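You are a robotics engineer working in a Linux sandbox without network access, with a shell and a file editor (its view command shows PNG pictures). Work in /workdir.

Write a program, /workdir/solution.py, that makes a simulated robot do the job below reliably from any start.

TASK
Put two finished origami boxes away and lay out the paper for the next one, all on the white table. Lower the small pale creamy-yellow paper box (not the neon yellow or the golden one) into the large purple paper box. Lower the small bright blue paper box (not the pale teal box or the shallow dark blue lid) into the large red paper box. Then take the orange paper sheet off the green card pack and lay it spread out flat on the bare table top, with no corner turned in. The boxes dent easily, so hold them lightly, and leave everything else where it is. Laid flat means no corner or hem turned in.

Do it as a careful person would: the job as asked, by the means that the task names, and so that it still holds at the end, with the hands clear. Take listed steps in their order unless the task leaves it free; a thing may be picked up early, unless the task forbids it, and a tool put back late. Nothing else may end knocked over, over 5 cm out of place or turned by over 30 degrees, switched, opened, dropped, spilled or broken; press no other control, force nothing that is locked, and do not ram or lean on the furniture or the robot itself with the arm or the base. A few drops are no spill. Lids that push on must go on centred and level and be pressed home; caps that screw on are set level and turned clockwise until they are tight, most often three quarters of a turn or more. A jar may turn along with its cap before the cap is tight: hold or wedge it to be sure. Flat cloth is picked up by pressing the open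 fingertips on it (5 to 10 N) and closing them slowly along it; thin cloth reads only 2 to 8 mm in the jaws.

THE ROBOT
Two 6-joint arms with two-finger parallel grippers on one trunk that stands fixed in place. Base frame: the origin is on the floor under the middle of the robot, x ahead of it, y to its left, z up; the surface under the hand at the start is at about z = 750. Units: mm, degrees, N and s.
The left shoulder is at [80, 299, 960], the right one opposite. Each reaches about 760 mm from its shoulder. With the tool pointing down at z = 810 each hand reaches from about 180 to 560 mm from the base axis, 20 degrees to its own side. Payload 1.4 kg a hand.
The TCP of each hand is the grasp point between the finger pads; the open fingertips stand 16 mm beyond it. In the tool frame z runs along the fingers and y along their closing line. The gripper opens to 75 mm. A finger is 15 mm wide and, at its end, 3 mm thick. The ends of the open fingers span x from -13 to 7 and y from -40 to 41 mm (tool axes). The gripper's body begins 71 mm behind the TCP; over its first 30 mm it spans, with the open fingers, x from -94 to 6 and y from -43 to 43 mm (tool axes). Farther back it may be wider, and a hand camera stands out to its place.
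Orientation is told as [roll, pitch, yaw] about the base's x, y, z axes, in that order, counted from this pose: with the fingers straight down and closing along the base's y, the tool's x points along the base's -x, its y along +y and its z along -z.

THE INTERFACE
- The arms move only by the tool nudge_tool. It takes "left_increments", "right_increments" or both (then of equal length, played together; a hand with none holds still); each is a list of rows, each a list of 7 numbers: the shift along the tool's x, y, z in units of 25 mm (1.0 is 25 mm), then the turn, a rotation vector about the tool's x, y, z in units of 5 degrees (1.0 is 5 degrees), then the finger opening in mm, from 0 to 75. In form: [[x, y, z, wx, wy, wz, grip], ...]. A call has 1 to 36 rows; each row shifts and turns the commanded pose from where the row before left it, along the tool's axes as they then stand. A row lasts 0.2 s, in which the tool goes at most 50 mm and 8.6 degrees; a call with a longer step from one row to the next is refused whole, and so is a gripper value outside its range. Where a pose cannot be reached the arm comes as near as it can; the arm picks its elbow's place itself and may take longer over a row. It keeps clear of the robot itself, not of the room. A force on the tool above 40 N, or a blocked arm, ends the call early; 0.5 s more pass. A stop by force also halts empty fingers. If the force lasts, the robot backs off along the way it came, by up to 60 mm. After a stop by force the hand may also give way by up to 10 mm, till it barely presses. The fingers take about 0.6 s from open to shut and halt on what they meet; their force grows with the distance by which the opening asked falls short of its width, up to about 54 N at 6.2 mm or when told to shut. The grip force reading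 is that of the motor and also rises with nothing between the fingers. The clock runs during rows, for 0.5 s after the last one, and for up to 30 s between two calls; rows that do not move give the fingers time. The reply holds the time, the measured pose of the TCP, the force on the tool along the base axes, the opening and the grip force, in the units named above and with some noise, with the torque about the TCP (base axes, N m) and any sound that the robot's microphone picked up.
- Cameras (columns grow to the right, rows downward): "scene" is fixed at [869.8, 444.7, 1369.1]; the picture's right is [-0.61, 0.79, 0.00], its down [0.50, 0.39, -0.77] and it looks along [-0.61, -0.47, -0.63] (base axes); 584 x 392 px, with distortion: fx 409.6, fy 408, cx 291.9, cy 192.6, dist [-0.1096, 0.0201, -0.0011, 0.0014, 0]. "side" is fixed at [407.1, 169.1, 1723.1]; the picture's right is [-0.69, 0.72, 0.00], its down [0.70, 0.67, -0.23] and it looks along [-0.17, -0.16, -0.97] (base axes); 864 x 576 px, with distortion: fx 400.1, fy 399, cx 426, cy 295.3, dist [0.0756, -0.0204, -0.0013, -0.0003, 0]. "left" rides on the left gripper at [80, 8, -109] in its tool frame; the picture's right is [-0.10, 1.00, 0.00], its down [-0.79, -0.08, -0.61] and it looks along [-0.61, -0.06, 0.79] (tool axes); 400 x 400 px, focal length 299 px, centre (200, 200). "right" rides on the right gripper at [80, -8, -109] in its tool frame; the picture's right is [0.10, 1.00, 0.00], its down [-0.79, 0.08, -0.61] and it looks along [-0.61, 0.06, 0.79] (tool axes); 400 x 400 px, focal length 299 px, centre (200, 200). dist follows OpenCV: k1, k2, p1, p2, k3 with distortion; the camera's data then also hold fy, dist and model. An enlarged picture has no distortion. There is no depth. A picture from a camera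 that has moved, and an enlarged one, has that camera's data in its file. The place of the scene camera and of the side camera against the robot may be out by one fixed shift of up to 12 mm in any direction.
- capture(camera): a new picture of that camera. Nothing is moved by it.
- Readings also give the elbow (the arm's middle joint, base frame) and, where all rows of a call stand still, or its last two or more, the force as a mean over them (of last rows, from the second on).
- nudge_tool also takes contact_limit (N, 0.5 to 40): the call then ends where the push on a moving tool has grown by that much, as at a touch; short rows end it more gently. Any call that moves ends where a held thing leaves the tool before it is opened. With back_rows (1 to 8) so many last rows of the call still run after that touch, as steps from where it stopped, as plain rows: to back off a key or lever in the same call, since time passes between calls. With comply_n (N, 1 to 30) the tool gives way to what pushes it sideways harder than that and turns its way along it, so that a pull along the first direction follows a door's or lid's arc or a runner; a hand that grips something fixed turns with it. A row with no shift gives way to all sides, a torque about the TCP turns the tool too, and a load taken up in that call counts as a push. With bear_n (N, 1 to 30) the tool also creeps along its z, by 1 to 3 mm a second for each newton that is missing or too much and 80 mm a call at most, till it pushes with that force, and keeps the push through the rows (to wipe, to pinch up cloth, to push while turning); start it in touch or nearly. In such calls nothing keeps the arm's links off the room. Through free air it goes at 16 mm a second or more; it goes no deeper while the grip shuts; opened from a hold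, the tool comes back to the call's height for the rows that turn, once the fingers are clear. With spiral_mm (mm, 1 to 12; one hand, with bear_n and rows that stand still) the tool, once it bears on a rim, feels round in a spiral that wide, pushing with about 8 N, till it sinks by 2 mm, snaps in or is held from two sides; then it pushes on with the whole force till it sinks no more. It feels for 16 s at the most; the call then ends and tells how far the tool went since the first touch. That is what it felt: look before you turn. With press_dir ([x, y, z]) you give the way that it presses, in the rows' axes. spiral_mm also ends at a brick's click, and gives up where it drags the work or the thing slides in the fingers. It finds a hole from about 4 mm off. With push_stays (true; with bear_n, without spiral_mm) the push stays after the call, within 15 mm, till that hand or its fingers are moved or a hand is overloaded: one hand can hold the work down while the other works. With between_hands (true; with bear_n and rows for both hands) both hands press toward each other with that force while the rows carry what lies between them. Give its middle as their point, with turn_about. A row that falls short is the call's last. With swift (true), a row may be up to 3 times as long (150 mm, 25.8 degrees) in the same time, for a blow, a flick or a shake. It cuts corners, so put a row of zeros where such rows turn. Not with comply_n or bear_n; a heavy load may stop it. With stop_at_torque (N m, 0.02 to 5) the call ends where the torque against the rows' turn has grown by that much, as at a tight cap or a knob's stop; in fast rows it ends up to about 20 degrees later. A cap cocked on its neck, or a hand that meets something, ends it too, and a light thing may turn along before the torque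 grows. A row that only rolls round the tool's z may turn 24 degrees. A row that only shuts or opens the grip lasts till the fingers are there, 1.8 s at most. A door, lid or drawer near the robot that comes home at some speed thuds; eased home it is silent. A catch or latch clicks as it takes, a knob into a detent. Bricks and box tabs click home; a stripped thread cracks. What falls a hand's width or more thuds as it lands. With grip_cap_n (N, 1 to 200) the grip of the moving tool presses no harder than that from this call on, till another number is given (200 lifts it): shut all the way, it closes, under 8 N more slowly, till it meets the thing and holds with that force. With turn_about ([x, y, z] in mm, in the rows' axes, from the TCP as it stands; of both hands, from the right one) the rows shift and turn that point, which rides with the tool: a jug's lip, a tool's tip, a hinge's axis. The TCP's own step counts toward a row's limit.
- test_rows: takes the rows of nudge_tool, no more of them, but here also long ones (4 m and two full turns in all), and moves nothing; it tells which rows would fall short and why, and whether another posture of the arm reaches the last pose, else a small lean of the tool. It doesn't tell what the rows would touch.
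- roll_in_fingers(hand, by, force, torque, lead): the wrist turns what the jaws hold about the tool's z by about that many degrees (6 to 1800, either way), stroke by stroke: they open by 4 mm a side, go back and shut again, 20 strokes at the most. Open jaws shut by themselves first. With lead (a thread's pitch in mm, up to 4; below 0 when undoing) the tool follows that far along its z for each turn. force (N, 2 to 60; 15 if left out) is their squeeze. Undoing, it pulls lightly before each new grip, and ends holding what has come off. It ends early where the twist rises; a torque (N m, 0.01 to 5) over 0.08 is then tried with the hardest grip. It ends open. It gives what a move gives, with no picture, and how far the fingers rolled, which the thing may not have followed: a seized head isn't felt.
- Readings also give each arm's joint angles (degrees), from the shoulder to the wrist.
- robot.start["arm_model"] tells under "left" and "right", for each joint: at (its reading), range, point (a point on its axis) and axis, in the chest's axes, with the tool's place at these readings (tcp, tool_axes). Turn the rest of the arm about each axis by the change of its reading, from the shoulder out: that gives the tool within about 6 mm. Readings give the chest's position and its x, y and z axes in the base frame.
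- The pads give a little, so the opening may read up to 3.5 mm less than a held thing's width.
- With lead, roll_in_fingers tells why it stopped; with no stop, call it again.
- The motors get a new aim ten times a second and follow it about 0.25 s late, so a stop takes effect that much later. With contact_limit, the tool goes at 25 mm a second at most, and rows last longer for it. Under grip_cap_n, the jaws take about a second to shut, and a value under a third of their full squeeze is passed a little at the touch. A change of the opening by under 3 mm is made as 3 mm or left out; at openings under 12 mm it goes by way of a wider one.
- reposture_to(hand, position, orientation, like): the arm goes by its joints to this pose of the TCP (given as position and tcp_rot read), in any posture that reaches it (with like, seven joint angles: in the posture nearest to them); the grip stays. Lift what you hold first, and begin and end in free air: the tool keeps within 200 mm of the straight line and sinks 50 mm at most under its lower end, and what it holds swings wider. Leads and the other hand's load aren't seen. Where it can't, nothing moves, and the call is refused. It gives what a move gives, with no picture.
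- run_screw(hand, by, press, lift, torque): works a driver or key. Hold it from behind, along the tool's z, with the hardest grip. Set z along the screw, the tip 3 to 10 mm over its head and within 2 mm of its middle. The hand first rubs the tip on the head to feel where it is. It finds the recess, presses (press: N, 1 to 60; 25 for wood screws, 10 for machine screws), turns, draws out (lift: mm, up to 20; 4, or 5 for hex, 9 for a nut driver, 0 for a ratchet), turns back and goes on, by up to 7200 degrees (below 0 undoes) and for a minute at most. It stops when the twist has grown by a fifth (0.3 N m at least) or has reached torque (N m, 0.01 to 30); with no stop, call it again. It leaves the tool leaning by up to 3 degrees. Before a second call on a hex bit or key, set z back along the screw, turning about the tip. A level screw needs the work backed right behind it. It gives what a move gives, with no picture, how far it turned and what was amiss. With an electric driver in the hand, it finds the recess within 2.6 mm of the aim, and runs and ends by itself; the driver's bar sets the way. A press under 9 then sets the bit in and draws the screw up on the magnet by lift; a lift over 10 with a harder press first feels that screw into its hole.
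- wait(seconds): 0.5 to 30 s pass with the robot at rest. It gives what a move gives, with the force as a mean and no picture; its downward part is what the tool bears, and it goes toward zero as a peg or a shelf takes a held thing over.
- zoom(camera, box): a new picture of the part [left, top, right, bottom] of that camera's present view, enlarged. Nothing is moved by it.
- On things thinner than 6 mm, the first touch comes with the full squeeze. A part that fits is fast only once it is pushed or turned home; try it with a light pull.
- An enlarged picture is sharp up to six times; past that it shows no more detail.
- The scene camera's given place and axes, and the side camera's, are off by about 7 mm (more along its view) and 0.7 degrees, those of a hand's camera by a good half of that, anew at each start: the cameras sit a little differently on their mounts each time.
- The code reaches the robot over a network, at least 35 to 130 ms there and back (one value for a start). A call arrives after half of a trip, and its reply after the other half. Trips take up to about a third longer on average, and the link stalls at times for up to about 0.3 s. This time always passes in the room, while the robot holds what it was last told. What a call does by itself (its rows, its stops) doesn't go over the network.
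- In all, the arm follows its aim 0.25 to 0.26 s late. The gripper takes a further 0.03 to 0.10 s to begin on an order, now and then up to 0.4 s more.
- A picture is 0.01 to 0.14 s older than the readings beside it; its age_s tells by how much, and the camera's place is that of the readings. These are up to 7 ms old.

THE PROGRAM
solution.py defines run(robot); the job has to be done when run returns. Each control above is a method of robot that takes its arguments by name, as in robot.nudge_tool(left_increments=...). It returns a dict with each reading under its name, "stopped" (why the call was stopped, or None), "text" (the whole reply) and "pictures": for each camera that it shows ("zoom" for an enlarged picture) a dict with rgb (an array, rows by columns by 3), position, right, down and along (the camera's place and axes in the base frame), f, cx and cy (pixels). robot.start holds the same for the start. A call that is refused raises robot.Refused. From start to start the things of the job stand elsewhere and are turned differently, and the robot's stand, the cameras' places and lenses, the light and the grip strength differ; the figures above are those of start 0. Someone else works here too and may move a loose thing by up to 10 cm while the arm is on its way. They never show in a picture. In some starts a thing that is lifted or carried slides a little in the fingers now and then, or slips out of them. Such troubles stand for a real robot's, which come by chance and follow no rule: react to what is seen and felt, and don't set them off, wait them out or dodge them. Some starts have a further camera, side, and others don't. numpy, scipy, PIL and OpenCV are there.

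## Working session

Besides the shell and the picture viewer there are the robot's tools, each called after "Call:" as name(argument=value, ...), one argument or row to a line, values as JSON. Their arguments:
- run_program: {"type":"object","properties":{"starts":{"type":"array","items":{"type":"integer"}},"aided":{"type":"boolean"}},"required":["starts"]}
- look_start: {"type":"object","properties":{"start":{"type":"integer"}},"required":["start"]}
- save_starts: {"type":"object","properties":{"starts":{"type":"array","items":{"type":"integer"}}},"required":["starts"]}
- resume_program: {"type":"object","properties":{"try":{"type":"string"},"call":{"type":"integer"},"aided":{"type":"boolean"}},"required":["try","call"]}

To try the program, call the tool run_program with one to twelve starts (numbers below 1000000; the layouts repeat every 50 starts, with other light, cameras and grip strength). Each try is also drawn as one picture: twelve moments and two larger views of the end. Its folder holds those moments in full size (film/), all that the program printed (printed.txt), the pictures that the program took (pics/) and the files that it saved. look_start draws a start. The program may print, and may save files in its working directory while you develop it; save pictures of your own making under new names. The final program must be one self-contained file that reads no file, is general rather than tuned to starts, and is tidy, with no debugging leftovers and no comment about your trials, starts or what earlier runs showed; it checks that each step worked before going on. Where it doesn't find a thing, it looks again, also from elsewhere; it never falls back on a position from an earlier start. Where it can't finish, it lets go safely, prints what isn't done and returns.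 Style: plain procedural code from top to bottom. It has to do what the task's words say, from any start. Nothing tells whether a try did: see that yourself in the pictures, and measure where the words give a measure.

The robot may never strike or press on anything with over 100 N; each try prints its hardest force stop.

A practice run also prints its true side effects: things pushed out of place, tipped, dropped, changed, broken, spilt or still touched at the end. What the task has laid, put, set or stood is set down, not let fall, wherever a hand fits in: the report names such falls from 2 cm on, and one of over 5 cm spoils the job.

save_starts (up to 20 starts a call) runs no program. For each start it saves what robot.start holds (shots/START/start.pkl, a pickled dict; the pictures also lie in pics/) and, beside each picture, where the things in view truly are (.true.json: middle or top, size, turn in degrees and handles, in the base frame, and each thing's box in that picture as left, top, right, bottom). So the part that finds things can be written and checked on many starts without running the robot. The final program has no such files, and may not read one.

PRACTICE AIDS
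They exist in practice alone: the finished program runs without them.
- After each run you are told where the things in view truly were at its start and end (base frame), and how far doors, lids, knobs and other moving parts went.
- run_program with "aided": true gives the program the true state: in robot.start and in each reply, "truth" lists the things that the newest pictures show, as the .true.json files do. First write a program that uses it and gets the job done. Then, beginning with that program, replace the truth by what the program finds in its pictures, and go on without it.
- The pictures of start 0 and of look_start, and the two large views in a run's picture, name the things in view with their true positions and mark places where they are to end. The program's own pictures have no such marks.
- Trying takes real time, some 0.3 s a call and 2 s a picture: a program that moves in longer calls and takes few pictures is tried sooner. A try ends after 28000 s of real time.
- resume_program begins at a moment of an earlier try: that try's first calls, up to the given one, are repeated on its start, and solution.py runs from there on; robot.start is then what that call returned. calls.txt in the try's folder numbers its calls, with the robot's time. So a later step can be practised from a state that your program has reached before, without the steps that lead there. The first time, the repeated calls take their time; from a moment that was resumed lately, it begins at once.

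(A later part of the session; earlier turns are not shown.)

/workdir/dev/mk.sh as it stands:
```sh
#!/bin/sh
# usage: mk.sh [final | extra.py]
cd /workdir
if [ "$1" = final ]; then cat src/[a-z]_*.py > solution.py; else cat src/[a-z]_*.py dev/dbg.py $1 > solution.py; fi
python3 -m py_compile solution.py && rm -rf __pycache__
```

View /workdir/dev/c.png

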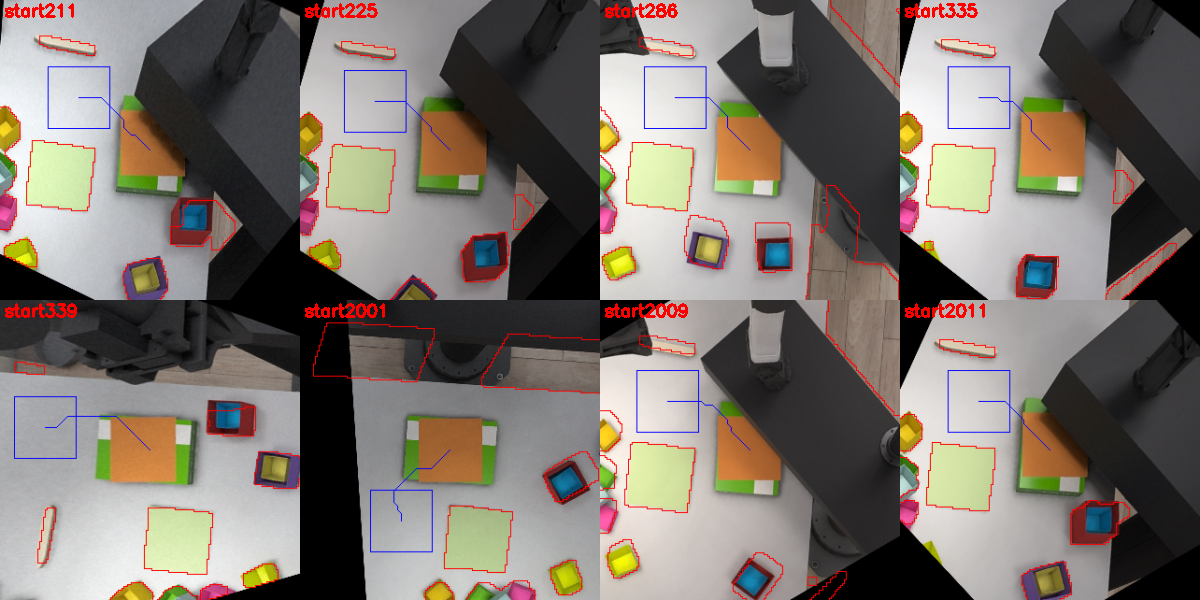

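```bash
cd /workdir && sh dev/mk.sh
```

```text
(no output)
```

Call:
run_program(
  starts=[2059,2012,2013,2014,2015,2016,2017,2018,2019,2021,2023,2025],
)

```text
start 2059: the program ran to its end; ended at 271 s after 151 calls; force stops 0; side effects: none; picture: runs/039_start2059/film.png
truly, at the start (base frame, mm): pale yellow paper box middle [589.0, -191.0, 788.0], turned -110.0 degrees; purple large paper box middle [500.0, 60.0, 768.0], turned -38.0 degrees; blue paper box middle [565.0, -165.0, 763.0], turned -109.0 degrees; red large paper box middle [398.0, 4.0, 768.0], turned -167.0 degrees; orange paper sheet middle [198.0, -240.0, 763.0], its own corners [[191.0, -135.0, 763.0], [92.0, -248.0, 763.0], [205.0, -346.0, 763.0], [304.0, -233.0, 763.0]], 100% lying open; white craft table top [346.0, -276.0, 750.0], turned -135.0 degrees; sealed card pack middle [198.0, -240.0, 756.0], turned -135.0 degrees; pale green paper sheet middle [403.0, -332.0, 751.0], its own corners [[407.0, -226.0, 752.0], [297.0, -328.0, 754.0], [398.0, -438.0, 750.0], [509.0, -337.0, 750.0]], 100% lying open; pale teal paper box middle [546.0, -388.0, 788.0], turned -93.0 degrees; golden yellow paper box middle [440.0, -486.0, 763.0], turned -180.0 degrees; green paper box middle [514.0, -418.0, 763.0], turned -166.0 degrees; hot pink paper box middle [571.0, -346.0, 763.0], turned -152.0 degrees; bone folder middle [194.0, -555.0, 753.0], turned -51.0 degrees; neon yellow paper box middle [606.0, -236.0, 763.0], turned -107.0 degrees; coat button middle [629.0, -49.0, 752.0], turned -106.0 degrees; coat button middle [654.0, 11.0, 752.0], turned -69.0 degrees
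truly, at the end (base frame, mm): pale yellow paper box middle [500.0, 61.0, 764.0], turned -37.0 degrees; purple large paper box middle [502.0, 57.0, 768.0], turned -36.0 degrees; blue paper box middle [399.0, 0.0, 764.0], turned -76.0 degrees; red large paper box middle [398.0, -1.0, 768.0], turned -165.0 degrees; orange paper sheet middle [277.0, -449.0, 750.0], its own corners [[270.0, -343.0, 750.0], [171.0, -455.0, 750.0], [283.0, -555.0, 750.0], [382.0, -443.0, 750.0]], 100% lying open; white craft table top [346.0, -276.0, 750.0], turned -135.0 degrees; bone folder middle [194.0, -555.0, 753.0], turned -51.0 degrees; pale green paper sheet middle [403.0, -332.0, 751.0], its own corners [[407.0, -226.0, 752.0], [297.0, -328.0, 754.0], [398.0, -438.0, 750.0], [509.0, -337.0, 750.0]], 100% lying open; golden yellow paper box middle [440.0, -486.0, 763.0], turned -180.0 degrees; sealed card pack middle [198.0, -240.0, 756.0], turned -135.0 degrees; rubber stamp middle [283.0, -707.0, 789.0], turned -125.0 degrees; green paper box middle [514.0, -418.0, 763.0], turned -166.0 degrees; pale teal paper box middle [546.0, -388.0, 788.0], turned -93.0 degrees; glue stick cap middle [382.0, -778.0, 830.0], turned -135.0 degrees; hot pink paper box middle [571.0, -346.0, 763.0], turned -152.0 degrees; dark blue paper lid middle [495.0, -665.0, 759.0], turned -123.0 degrees

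start 2012: the program ran to its end; ended at 232 s after 147 calls; force stops 0; side effects: none; picture: runs/039_start2012/film.png
truly, at the start (base frame, mm): pale yellow paper box middle [652.0, 231.0, 788.0], turned -65.0 degrees; purple large paper box middle [437.0, 294.0, 768.0], turned -25.0 degrees; blue paper box middle [616.0, 233.0, 763.0], turned -64.0 degrees; red large paper box middle [363.0, 118.0, 768.0], turned 68.0 degrees; orange paper sheet middle [410.0, -80.0, 763.0], its own corners [[330.0, -10.0, 763.0], [340.0, -160.0, 763.0], [490.0, -150.0, 763.0], [480.0, 0.0, 763.0]], 100% lying open; white craft table top [540.0, 0.0, 750.0], turned -90.0 degrees; sealed card pack middle [410.0, -80.0, 756.0], turned -90.0 degrees; coat button middle [580.0, 360.0, 752.0], turned -61.0 degrees; coat button middle [555.0, 420.0, 752.0], turned -24.0 degrees; coat button middle [540.0, 500.0, 752.0], turned -19.0 degrees; coat button middle [620.0, 410.0, 752.0], turned -77.0 degrees; pale green paper sheet middle [620.0, 0.0, 751.0], its own corners [[548.0, 78.0, 752.0], [542.0, -72.0, 754.0], [691.0, -78.0, 750.0], [698.0, 72.0, 750.0]], 100% lying open; coat button middle [590.0, 470.0, 752.0], turned -40.0 degrees; coat button middle [660.0, 360.0, 752.0], turned -3.0 degrees
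truly, at the end (base frame, mm): pale yellow paper box middle [436.0, 291.0, 764.0], turned -26.0 degrees; purple large paper box middle [434.0, 294.0, 768.0], turned -26.0 degrees; blue paper box middle [359.0, 120.0, 764.0], turned 162.0 degrees; red large paper box middle [365.0, 117.0, 768.0], turned 68.0 degrees; orange paper sheet middle [384.0, -321.0, 750.0], its own corners [[302.0, -254.0, 750.0], [318.0, -403.0, 750.0], [467.0, -387.0, 750.0], [451.0, -238.0, 750.0]], 100% lying open; white craft table top [540.0, 0.0, 750.0], turned -90.0 degrees; coat button middle [540.0, 500.0, 752.0], turned -19.0 degrees; coat button middle [555.0, 420.0, 752.0], turned -24.0 degrees; coat button middle [580.0, 360.0, 752.0], turned -61.0 degrees

start 2013: the program ran to its end; ended at 262 s after 151 calls; force stops 0; side effects: none; picture: runs/039_start2013/film.png
truly, at the start (base frame, mm): pale yellow paper box middle [589.0, -262.0, 788.0], turned -110.0 degrees; purple large paper box middle [472.0, 44.0, 768.0], turned 179.0 degrees; blue paper box middle [565.0, -235.0, 763.0], turned -109.0 degrees; red large paper box middle [339.0, -196.0, 768.0], turned 67.0 degrees; orange paper sheet middle [198.0, -311.0, 763.0], its own corners [[191.0, -205.0, 763.0], [92.0, -319.0, 763.0], [205.0, -417.0, 763.0], [304.0, -304.0, 763.0]], 100% lying open; white craft table top [347.0, -346.0, 750.0], turned -135.0 degrees; sealed card pack middle [198.0, -311.0, 756.0], turned -135.0 degrees; pale green paper sheet middle [403.0, -403.0, 751.0], its own corners [[407.0, -297.0, 752.0], [297.0, -398.0, 754.0], [398.0, -509.0, 750.0], [509.0, -407.0, 750.0]], 100% lying open; golden yellow paper box middle [441.0, -557.0, 763.0], turned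 -180.0 degrees; pale teal paper box middle [546.0, -458.0, 788.0], turned -93.0 degrees; green paper box middle [514.0, -488.0, 763.0], turned -166.0 degrees; bone folder middle [195.0, -626.0, 753.0], turned -51.0 degrees; hot pink paper box middle [571.0, -416.0, 763.0], turned -152.0 degrees; neon yellow paper box middle [606.0, -306.0, 763.0], turned -107.0 degrees; coat button middle [629.0, -120.0, 752.0], turned -106.0 degrees; coat button middle [654.0, -60.0, 752.0], turned -69.0 degrees
truly, at the end (base frame, mm): pale yellow paper box middle [470.0, 41.0, 764.0], turned -87.0 degrees; purple large paper box middle [470.0, 38.0, 768.0], turned -179.0 degrees; blue paper box middle [337.0, -194.0, 764.0], turned -25.0 degrees; red large paper box middle [340.0, -197.0, 768.0], turned 67.0 degrees; orange paper sheet middle [261.0, -508.0, 750.0], its own corners [[253.0, -403.0, 750.0], [156.0, -517.0, 750.0], [270.0, -614.0, 750.0], [367.0, -500.0, 750.0]], 100% lying open; white craft table top [347.0, -346.0, 750.0], turned -135.0 degrees; sealed card pack middle [198.0, -311.0, 756.0], turned -135.0 degrees; pale green paper sheet middle [403.0, -403.0, 751.0], its own corners [[407.0, -297.0, 752.0], [297.0, -398.0, 754.0], [398.0, -509.0, 750.0], [509.0, -407.0, 750.0]], 100% lying open; bone folder middle [195.0, -626.0, 753.0], turned -51.0 degrees; golden yellow paper box middle [441.0, -557.0, 763.0], turned -180.0 degrees; pale teal paper box middle [546.0, -458.0, 788.0], turned -93.0 degrees; green paper box middle [514.0, -488.0, 763.0], turned -166.0 degrees; hot pink paper box middle [571.0, -416.0, 763.0], turned -152.0 degrees; rubber stamp middle [283.0, -778.0, 789.0], turned -125.0 degrees
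truly, parts that move: ink pad lid turns from 0 (shut) to 180 (open) degrees: 180 at the start, 180 to 180 on the way, 180 at the end

start 2014: the program ran to its end; ended at 298 s after 184 calls; force stops 0; side effects: none; picture: runs/039_start2014/film.png
truly, at the start (base frame, mm): pale yellow paper box middle [652.0, 231.0, 788.0], turned -65.0 degrees; purple large paper box middle [464.0, 626.0, 768.0], turned -67.0 degrees; blue paper box middle [616.0, 233.0, 763.0], turned -64.0 degrees; red large paper box middle [389.0, 335.0, 768.0], turned -25.0 degrees; orange paper sheet middle [410.0, -80.0, 763.0], its own corners [[330.0, -10.0, 763.0], [340.0, -160.0, 763.0], [490.0, -150.0, 763.0], [480.0, 0.0, 763.0]], 100% lying open; white craft table top [540.0, 0.0, 750.0], turned -90.0 degrees; sealed card pack middle [410.0, -80.0, 756.0], turned -90.0 degrees; coat button middle [555.0, 420.0, 752.0], turned -24.0 degrees; coat button middle [540.0, 500.0, 752.0], turned -19.0 degrees; coat button middle [580.0, 360.0, 752.0], turned -61.0 degrees; coat button middle [590.0, 470.0, 752.0], turned -40.0 degrees; pale green paper sheet middle [620.0, 0.0, 751.0], its own corners [[548.0, 78.0, 752.0], [542.0, -72.0, 754.0], [691.0, -78.0, 750.0], [698.0, 72.0, 750.0]], 100% lying open; coat button middle [620.0, 410.0, 752.0], turned -77.0 degrees; eraser middle [580.0, 560.0, 756.0], turned -70.0 degrees
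truly, at the end (base frame, mm): pale yellow paper box middle [462.0, 626.0, 764.0], turned -67.0 degrees; purple large paper box middle [461.0, 629.0, 768.0], turned -69.0 degrees; blue paper box middle [389.0, 334.0, 764.0], turned -21.0 degrees; red large paper box middle [389.0, 335.0, 768.0], turned -25.0 degrees; orange paper sheet middle [378.0, -311.0, 750.0], its own corners [[297.0, -243.0, 750.0], [310.0, -392.0, 750.0], [459.0, -379.0, 750.0], [446.0, -230.0, 750.0]], 100% lying open; white craft table top [540.0, 0.0, 750.0], turned -90.0 degrees; coat button middle [540.0, 500.0, 752.0], turned -19.0 degrees; coat button middle [555.0, 420.0, 752.0], turned -24.0 degrees; coat button middle [580.0, 360.0, 752.0], turned -61.0 degrees; coat button middle [590.0, 470.0, 752.0], turned -40.0 degrees

start 2015: the program ran to its end; ended at 354 s after 199 calls; force stops 0; side effects: none; picture: runs/039_start2015/film.png
truly, at the start (base frame, mm): pale yellow paper box middle [589.0, -262.0, 788.0], turned -110.0 degrees; purple large paper box middle [332.0, -44.0, 768.0], turned 12.0 degrees; blue paper box middle [565.0, -235.0, 763.0], turned -109.0 degrees; red large paper box middle [453.0, -180.0, 768.0], turned 38.0 degrees; orange paper sheet middle [198.0, -311.0, 763.0], its own corners [[191.0, -205.0, 763.0], [92.0, -319.0, 763.0], [205.0, -417.0, 763.0], [304.0, -304.0, 763.0]], 100% lying open; white craft table top [347.0, -346.0, 750.0], turned -135.0 degrees; sealed card pack middle [198.0, -311.0, 756.0], turned -135.0 degrees; pale green paper sheet middle [403.0, -403.0, 751.0], its own corners [[407.0, -297.0, 752.0], [297.0, -398.0, 754.0], [398.0, -509.0, 750.0], [509.0, -407.0, 750.0]], 100% lying open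; pale teal paper box middle [546.0, -458.0, 788.0], turned -93.0 degrees; golden yellow paper box middle [441.0, -557.0, 763.0], turned -180.0 degrees; green paper box middle [514.0, -488.0, 763.0], turned -166.0 degrees; bone folder middle [195.0, -626.0, 753.0], turned -51.0 degrees; hot pink paper box middle [571.0, -416.0, 763.0], turned -152.0 degrees; neon yellow paper box middle [606.0, -306.0, 763.0], turned -107.0 degrees; coat button middle [629.0, -120.0, 752.0], turned -106.0 degrees; coat button middle [654.0, -60.0, 752.0], turned -69.0 degrees
truly, at the end (base frame, mm): pale yellow paper box middle [332.0, -44.0, 764.0], turned -76.0 degrees; purple large paper box middle [332.0, -47.0, 768.0], turned 13.0 degrees; blue paper box middle [455.0, -183.0, 764.0], turned -142.0 degrees; red large paper box middle [453.0, -180.0, 768.0], turned 38.0 degrees; orange paper sheet middle [255.0, -509.0, 750.0], its own corners [[254.0, -403.0, 750.0], [149.0, -510.0, 750.0], [257.0, -615.0, 750.0], [361.0, -507.0, 750.0]], 100% lying open; white craft table top [347.0, -346.0, 750.0], turned -135.0 degrees; sealed card pack middle [198.0, -311.0, 756.0], turned -135.0 degrees; pale green paper sheet middle [403.0, -403.0, 751.0], its own corners [[407.0, -297.0, 752.0], [297.0, -398.0, 754.0], [398.0, -509.0, 750.0], [509.0, -407.0, 750.0]], 100% lying open; bone folder middle [195.0, -626.0, 753.0], turned -51.0 degrees; golden yellow paper box middle [441.0, -557.0, 763.0], turned -180.0 degrees; pale teal paper box middle [546.0, -458.0, 788.0], turned -93.0 degrees; green paper box middle [514.0, -488.0, 763.0], turned -166.0 degrees; hot pink paper box middle [571.0, -416.0, 763.0], turned -152.0 degrees; rubber stamp middle [283.0, -778.0, 789.0], turned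 -125.0 degrees
truly, parts that move: ink pad lid turns from 0 (shut) to 180 (open) degrees: 180 at the start, 180 to 180 on the way, 180 at the end

start 2016: the program ran to its end; ended at 247 s after 164 calls; force stops 0; side effects: none; picture: runs/039_start2016/film.png
truly, at the start (base frame, mm): pale yellow paper box middle [602.0, 281.0, 788.0], turned -65.0 degrees; purple large paper box middle [446.0, 357.0, 768.0], turned -34.0 degrees; blue paper box middle [566.0, 283.0, 763.0], turned -64.0 degrees; red large paper box middle [314.0, 148.0, 768.0], turned -147.0 degrees; orange paper sheet middle [360.0, -30.0, 763.0], its own corners [[280.0, 40.0, 763.0], [290.0, -110.0, 763.0], [440.0, -100.0, 763.0], [430.0, 50.0, 763.0]], 100% lying open; white craft table top [490.0, 50.0, 750.0], turned -90.0 degrees; sealed card pack middle [360.0, -30.0, 756.0], turned -90.0 degrees; pale green paper sheet middle [570.0, 50.0, 751.0], its own corners [[498.0, 128.0, 752.0], [492.0, -22.0, 754.0], [641.0, -28.0, 750.0], [648.0, 122.0, 750.0]], 100% lying open; coat button middle [530.0, 410.0, 752.0], turned -61.0 degrees; coat button middle [505.0, 470.0, 752.0], turned -24.0 degrees; coat button middle [490.0, 550.0, 752.0], turned -19.0 degrees; coat button middle [570.0, 460.0, 752.0], turned -77.0 degrees; coat button middle [540.0, 520.0, 752.0], turned -40.0 degrees; coat button middle [610.0, 410.0, 752.0], turned -3.0 degrees
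truly, at the end (base frame, mm): pale yellow paper box middle [443.0, 355.0, 764.0], turned -36.0 degrees; purple large paper box middle [440.0, 358.0, 768.0], turned -37.0 degrees; blue paper box middle [307.0, 154.0, 764.0], turned 33.0 degrees; red large paper box middle [314.0, 149.0, 768.0], turned -147.0 degrees; orange paper sheet middle [300.0, -271.0, 750.0], its own corners [[225.0, -197.0, 750.0], [225.0, -346.0, 750.0], [375.0, -346.0, 750.0], [375.0, -196.0, 750.0]], 100% lying open; white craft table top [490.0, 50.0, 750.0], turned -90.0 degrees; coat button middle [505.0, 470.0, 752.0], turned -24.0 degrees; coat button middle [490.0, 550.0, 752.0], turned -19.0 degrees; coat button middle [530.0, 410.0, 752.0], turned -61.0 degrees; coat button middle [540.0, 520.0, 752.0], turned -40.0 degrees; coat button middle [570.0, 460.0, 752.0], turned -77.0 degrees; eraser middle [530.0, 610.0, 756.0], turned -70.0 degrees

start 2017: the program ran to its end; ended at 225 s after 144 calls; force stops 0; side effects: none; picture: runs/039_start2017/film.png
truly, at the start (base frame, mm): pale yellow paper box middle [652.0, 231.0, 788.0], turned -65.0 degrees; purple large paper box middle [420.0, 265.0, 768.0], turned -152.0 degrees; blue paper box middle [616.0, 233.0, 763.0], turned -64.0 degrees; red large paper box middle [393.0, 123.0, 768.0], turned 77.0 degrees; orange paper sheet middle [410.0, -80.0, 763.0], its own corners [[330.0, -10.0, 763.0], [340.0, -160.0, 763.0], [490.0, -150.0, 763.0], [480.0, 0.0, 763.0]], 100% lying open; white craft table top [540.0, 0.0, 750.0], turned -90.0 degrees; sealed card pack middle [410.0, -80.0, 756.0], turned -90.0 degrees; coat button middle [580.0, 360.0, 752.0], turned -61.0 degrees; coat button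 middle [555.0, 420.0, 752.0], turned -24.0 degrees; coat button middle [540.0, 500.0, 752.0], turned -19.0 degrees; coat button middle [620.0, 410.0, 752.0], turned -77.0 degrees; coat button middle [590.0, 470.0, 752.0], turned -40.0 degrees; coat button middle [660.0, 360.0, 752.0], turned -3.0 degrees; neon yellow paper box middle [696.0, 212.0, 763.0], turned -62.0 degrees; coat button middle [650.0, 465.0, 752.0], turned -56.0 degrees; pale green paper sheet middle [620.0, 0.0, 751.0], its own corners [[548.0, 78.0, 752.0], [542.0, -72.0, 754.0], [691.0, -78.0, 750.0], [698.0, 72.0, 750.0]], 100% lying open
truly, at the end (base frame, mm): pale yellow paper box middle [419.0, 262.0, 764.0], turned -62.0 degrees; purple large paper box middle [419.0, 265.0, 768.0], turned -152.0 degrees; blue paper box middle [383.0, 123.0, 764.0], turned 170.0 degrees; red large paper box middle [392.0, 123.0, 768.0], turned 77.0 degrees; orange paper sheet middle [390.0, -319.0, 750.0], its own corners [[308.0, -252.0, 750.0], [323.0, -401.0, 750.0], [472.0, -387.0, 750.0], [457.0, -237.0, 750.0]], 100% lying open; white craft table top [540.0, 0.0, 750.0], turned -90.0 degrees; coat button middle [540.0, 500.0, 752.0], turned -19.0 degrees; coat button middle [555.0, 420.0, 752.0], turned -24.0 degrees

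start 2018: the program ran to its end; ended at 212 s after 135 calls; force stops 0; side effects: none; picture: runs/039_start2018/film.png
truly, at the start (base frame, mm): pale yellow paper box middle [602.0, 181.0, 788.0], turned -65.0 degrees; purple large paper box middle [386.0, 309.0, 768.0], turned -4.0 degrees; blue paper box middle [566.0, 183.0, 763.0], turned -64.0 degrees; red large paper box middle [436.0, 136.0, 768.0], turned -18.0 degrees; orange paper sheet middle [360.0, -130.0, 763.0], its own corners [[280.0, -60.0, 763.0], [290.0, -210.0, 763.0], [440.0, -200.0, 763.0], [430.0, -50.0, 763.0]], 100% lying open; white craft table top [490.0, -50.0, 750.0], turned -90.0 degrees; sealed card pack middle [360.0, -130.0, 756.0], turned -90.0 degrees; coat button middle [505.0, 370.0, 752.0], turned -24.0 degrees; coat button middle [530.0, 310.0, 752.0], turned -61.0 degrees; coat button middle [490.0, 450.0, 752.0], turned -19.0 degrees; coat button middle [540.0, 420.0, 752.0], turned -40.0 degrees; coat button middle [570.0, 360.0, 752.0], turned -77.0 degrees; pale green paper sheet middle [570.0, -50.0, 751.0], its own corners [[498.0, 28.0, 752.0], [492.0, -122.0, 754.0], [641.0, -128.0, 750.0], [648.0, 22.0, 750.0]], 100% lying open; coat button middle [610.0, 310.0, 752.0], turned -3.0 degrees; eraser middle [530.0, 510.0, 756.0], turned -70.0 degrees; coat button middle [600.0, 415.0, 752.0], turned -56.0 degrees
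truly, at the end (base frame, mm): pale yellow paper box middle [385.0, 309.0, 764.0], turned -92.0 degrees; purple large paper box middle [384.0, 305.0, 768.0], turned -1.0 degrees; blue paper box middle [433.0, 140.0, 764.0], turned 167.0 degrees; red large paper box middle [436.0, 136.0, 768.0], turned -18.0 degrees; orange paper sheet middle [324.0, -370.0, 750.0], its own corners [[243.0, -300.0, 750.0], [254.0, -450.0, 750.0], [404.0, -439.0, 750.0], [393.0, -290.0, 750.0]], 100% lying open; white craft table top [490.0, -50.0, 750.0], turned -90.0 degrees; coat button middle [490.0, 450.0, 752.0], turned -19.0 degrees; coat button middle [505.0, 370.0, 752.0], turned -24.0 degrees; eraser middle [530.0, 510.0, 756.0], turned -70.0 degrees; coat button middle [540.0, 420.0, 752.0], turned -40.0 degrees; coat button middle [530.0, 310.0, 752.0], turned -61.0 degrees; sealed card pack middle [360.0, -130.0, 756.0], turned -90.0 degrees; coat button middle [570.0, 360.0, 752.0], turned -77.0 degrees

start 2019: the program ran to its end; ended at 340 s after 196 calls; force stops 0; side effects: none; picture: runs/039_start2019/film.png
truly, at the start (base frame, mm): pale yellow paper box middle [589.0, -332.0, 788.0], turned -110.0 degrees; purple large paper box middle [626.0, 15.0, 768.0], turned 21.0 degrees; blue paper box middle [565.0, -306.0, 763.0], turned -109.0 degrees; red large paper box middle [452.0, -32.0, 768.0], turned -177.0 degrees; orange paper sheet middle [198.0, -382.0, 763.0], its own corners [[191.0, -276.0, 763.0], [92.0, -389.0, 763.0], [205.0, -488.0, 763.0], [304.0, -374.0, 763.0]], 100% lying open; white craft table top [346.0, -417.0, 750.0], turned -135.0 degrees; sealed card pack middle [198.0, -382.0, 756.0], turned -135.0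 degrees; pale green paper sheet middle [403.0, -473.0, 751.0], its own corners [[407.0, -367.0, 752.0], [297.0, -469.0, 754.0], [398.0, -579.0, 750.0], [509.0, -478.0, 750.0]], 100% lying open; pale teal paper box middle [546.0, -529.0, 788.0], turned -93.0 degrees; neon yellow paper box middle [606.0, -377.0, 763.0], turned -107.0 degrees; green paper box middle [514.0, -559.0, 763.0], turned -166.0 degrees; hot pink paper box middle [571.0, -487.0, 763.0], turned -152.0 degrees; golden yellow paper box middle [440.0, -627.0, 763.0], turned -180.0 degrees
truly, at the end (base frame, mm): pale yellow paper box middle [616.0, 19.0, 764.0], turned -65.0 degrees; purple large paper box middle [613.0, 16.0, 768.0], turned 27.0 degrees; blue paper box middle [447.0, -40.0, 764.0], turned -88.0 degrees; red large paper box middle [446.0, -34.0, 768.0], turned -179.0 degrees; orange paper sheet middle [412.0, -212.0, 750.0], its own corners [[337.0, -138.0, 750.0], [338.0, -288.0, 750.0], [488.0, -287.0, 750.0], [487.0, -137.0, 750.0]], 100% lying open; white craft table top [346.0, -417.0, 750.0], turned -135.0 degrees; sealed card pack middle [198.0, -382.0, 756.0], turned -135.0 degrees; pale green paper sheet middle [403.0, -473.0, 751.0], its own corners [[407.0, -367.0, 752.0], [297.0, -469.0, 754.0], [398.0, -579.0, 750.0], [509.0, -478.0, 750.0]], 100% lying open; bone folder middle [194.0, -697.0, 753.0], turned -51.0 degrees; golden yellow paper box middle [440.0, -627.0, 763.0], turned -180.0 degrees; pale teal paper box middle [546.0, -529.0, 788.0], turned -93.0 degrees; green paper box middle [514.0, -559.0, 763.0], turned -166.0 degrees; hot pink paper box middle [571.0, -487.0, 763.0], turned -152.0 degrees

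start 2021: the program ran to its end; ended at 236 s after 146 calls; force stops 0; side effects: none; picture: runs/039_start2021/film.png
truly, at the start (base frame, mm): pale yellow paper box middle [602.0, 231.0, 788.0], turned -65.0 degrees; purple large paper box middle [349.0, 351.0, 768.0], turned -163.0 degrees; blue paper box middle [566.0, 233.0, 763.0], turned -64.0 degrees; red large paper box middle [427.0, 90.0, 768.0], turned -63.0 degrees; orange paper sheet middle [360.0, -80.0, 763.0], its own corners [[280.0, -10.0, 763.0], [290.0, -160.0, 763.0], [440.0, -150.0, 763.0], [430.0, 0.0, 763.0]], 100% lying open; white craft table top [490.0, 0.0, 750.0], turned -90.0 degrees; sealed card pack middle [360.0, -80.0, 756.0], turned -90.0 degrees; coat button middle [530.0, 360.0, 752.0], turned -61.0 degrees; coat button middle [505.0, 420.0, 752.0], turned -24.0 degrees; pale green paper sheet middle [570.0, 0.0, 751.0], its own corners [[498.0, 78.0, 752.0], [492.0, -72.0, 754.0], [641.0, -78.0, 750.0], [648.0, 72.0, 750.0]], 100% lying open; coat button middle [570.0, 410.0, 752.0], turned -77.0 degrees; coat button middle [490.0, 500.0, 752.0], turned -19.0 degrees; coat button middle [540.0, 470.0, 752.0], turned -40.0 degrees; coat button middle [610.0, 360.0, 752.0], turned -3.0 degrees; neon yellow paper box middle [646.0, 212.0, 763.0], turned -62.0 degrees; coat button middle [600.0, 465.0, 752.0], turned -56.0 degrees
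truly, at the end (base frame, mm): pale yellow paper box middle [350.0, 351.0, 764.0], turned -70.0 degrees; purple large paper box middle [349.0, 346.0, 768.0], turned -160.0 degrees; blue paper box middle [423.0, 94.0, 764.0], turned 26.0 degrees; red large paper box middle [428.0, 87.0, 768.0], turned -62.0 degrees; orange paper sheet middle [327.0, -309.0, 750.0], its own corners [[248.0, -238.0, 750.0], [257.0, -388.0, 750.0], [406.0, -379.0, 750.0], [398.0, -229.0, 750.0]], 100% lying open; white craft table top [490.0, 0.0, 750.0], turned -90.0 degrees; coat button middle [490.0, 500.0, 752.0], turned -19.0 degrees; coat button middle [505.0, 420.0, 752.0], turned -24.0 degrees; coat button middle [530.0, 360.0, 752.0], turned -61.0 degrees; coat button middle [540.0, 470.0, 752.0], turned -40.0 degrees; eraser middle [530.0, 560.0, 756.0], turned -70.0 degrees; coat button middle [570.0, 410.0, 752.0], turned -77.0 degrees

start 2023: the program ran to its end; ended at 233 s after 141 calls; force stops 0; side effects: none; picture: runs/039_start2023/film.png
truly, at the start (base frame, mm): pale yellow paper box middle [602.0, 231.0, 788.0], turned -65.0 degrees; purple large paper box middle [447.0, 296.0, 768.0], turned 45.0 degrees; blue paper box middle [566.0, 233.0, 763.0], turned -64.0 degrees; red large paper box middle [309.0, 132.0, 768.0], turned 136.0 degrees; orange paper sheet middle [360.0, -80.0, 763.0], its own corners [[280.0, -10.0, 763.0], [290.0, -160.0, 763.0], [440.0, -150.0, 763.0], [430.0, 0.0, 763.0]], 100% lying open; white craft table top [490.0, 0.0, 750.0], turned -90.0 degrees; sealed card pack middle [360.0, -80.0, 756.0], turned -90.0 degrees; coat button middle [530.0, 360.0, 752.0], turned -61.0 degrees; coat button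 middle [505.0, 420.0, 752.0], turned -24.0 degrees; pale green paper sheet middle [570.0, 0.0, 751.0], its own corners [[498.0, 78.0, 752.0], [492.0, -72.0, 754.0], [641.0, -78.0, 750.0], [648.0, 72.0, 750.0]], 100% lying open; coat button middle [570.0, 410.0, 752.0], turned -77.0 degrees; coat button middle [490.0, 500.0, 752.0], turned -19.0 degrees; coat button middle [540.0, 470.0, 752.0], turned -40.0 degrees; coat button middle [610.0, 360.0, 752.0], turned -3.0 degrees; neon yellow paper box middle [646.0, 212.0, 763.0], turned -62.0 degrees; coat button middle [600.0, 465.0, 752.0], turned -56.0 degrees
truly, at the end (base frame, mm): pale yellow paper box middle [445.0, 293.0, 764.0], turned -46.0 degrees; purple large paper box middle [444.0, 297.0, 768.0], turned 44.0 degrees; blue paper box middle [303.0, 134.0, 764.0], turned 47.0 degrees; red large paper box middle [310.0, 130.0, 768.0], turned 137.0 degrees; orange paper sheet middle [320.0, -307.0, 750.0], its own corners [[243.0, -235.0, 750.0], [248.0, -385.0, 750.0], [398.0, -379.0, 750.0], [393.0, -229.0, 750.0]], 100% lying open; white craft table top [490.0, 0.0, 750.0], turned -90.0 degrees; coat button middle [490.0, 500.0, 752.0], turned -19.0 degrees; coat button middle [505.0, 420.0, 752.0], turned -24.0 degrees; coat button middle [530.0, 360.0, 752.0], turned -61.0 degrees; coat button middle [540.0, 470.0, 752.0], turned -40.0 degrees; eraser middle [530.0, 560.0, 756.0], turned -70.0 degrees; coat button middle [570.0, 410.0, 752.0], turned -77.0 degrees

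start 2025: the program ran to its end; ended at 268 s after 154 calls; force stops 0; side effects: none; picture: runs/039_start2025/film.png
truly, at the start (base frame, mm): pale yellow paper box middle [589.0, -262.0, 788.0], turned -110.0 degrees; purple large paper box middle [525.0, -90.0, 768.0], turned 96.0 degrees; blue paper box middle [565.0, -235.0, 763.0], turned -109.0 degrees; red large paper box middle [330.0, -61.0, 768.0], turned -124.0 degrees; orange paper sheet middle [198.0, -311.0, 763.0], its own corners [[191.0, -205.0, 763.0], [92.0, -319.0, 763.0], [205.0, -417.0, 763.0], [304.0, -304.0, 763.0]], 100% lying open; white craft table top [347.0, -346.0, 750.0], turned -135.0 degrees; sealed card pack middle [198.0, -311.0, 756.0], turned -135.0 degrees; pale green paper sheet middle [403.0, -403.0, 751.0], its own corners [[407.0, -297.0, 752.0], [297.0, -398.0, 754.0], [398.0, -509.0, 750.0], [509.0, -407.0, 750.0]], 100% lying open; bone folder middle [195.0, -626.0, 753.0], turned -51.0 degrees; golden yellow paper box middle [441.0, -557.0, 763.0], turned -180.0 degrees; pale teal paper box middle [546.0, -458.0, 788.0], turned -93.0 degrees; green paper box middle [514.0, -488.0, 763.0], turned -166.0 degrees; coat button middle [629.0, -120.0, 752.0], turned -106.0 degrees; hot pink paper box middle [571.0, -416.0, 763.0], turned -152.0 degrees; coat button middle [654.0, -60.0, 752.0], turned -69.0 degrees
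truly, at the end (base frame, mm): pale yellow paper box middle [524.0, -86.0, 764.0], turned -84.0 degrees; purple large paper box middle [524.0, -90.0, 768.0], turned 97.0 degrees; blue paper box middle [325.0, -63.0, 764.0], turned -125.0 degrees; red large paper box middle [327.0, -60.0, 768.0], turned -125.0 degrees; orange paper sheet middle [253.0, -511.0, 750.0], its own corners [[242.0, -406.0, 750.0], [147.0, -522.0, 750.0], [264.0, -617.0, 750.0], [358.0, -501.0, 750.0]], 100% lying open; white craft table top [347.0, -346.0, 750.0], turned -135.0 degrees; sealed card pack middle [198.0, -311.0, 756.0], turned -135.0 degrees; pale green paper sheet middle [403.0, -403.0, 751.0], its own corners [[407.0, -297.0, 752.0], [297.0, -398.0, 754.0], [398.0, -509.0, 750.0], [509.0, -407.0, 750.0]], 100% lying open; bone folder middle [195.0, -626.0, 753.0], turned -51.0 degrees; golden yellow paper box middle [441.0, -557.0, 763.0], turned -180.0 degrees; green paper box middle [514.0, -488.0, 763.0], turned -166.0 degrees; pale teal paper box middle [546.0, -458.0, 788.0], turned -93.0 degrees; rubber stamp middle [283.0, -778.0, 789.0], turned -125.0 degrees; hot pink paper box middle [571.0, -416.0, 763.0], turned -152.0 degrees
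truly, parts that move: ink pad lid turns from 0 (shut) to 180 (open) degrees: 180 at the start, 180 to 180 on the way, 180 at the end
```

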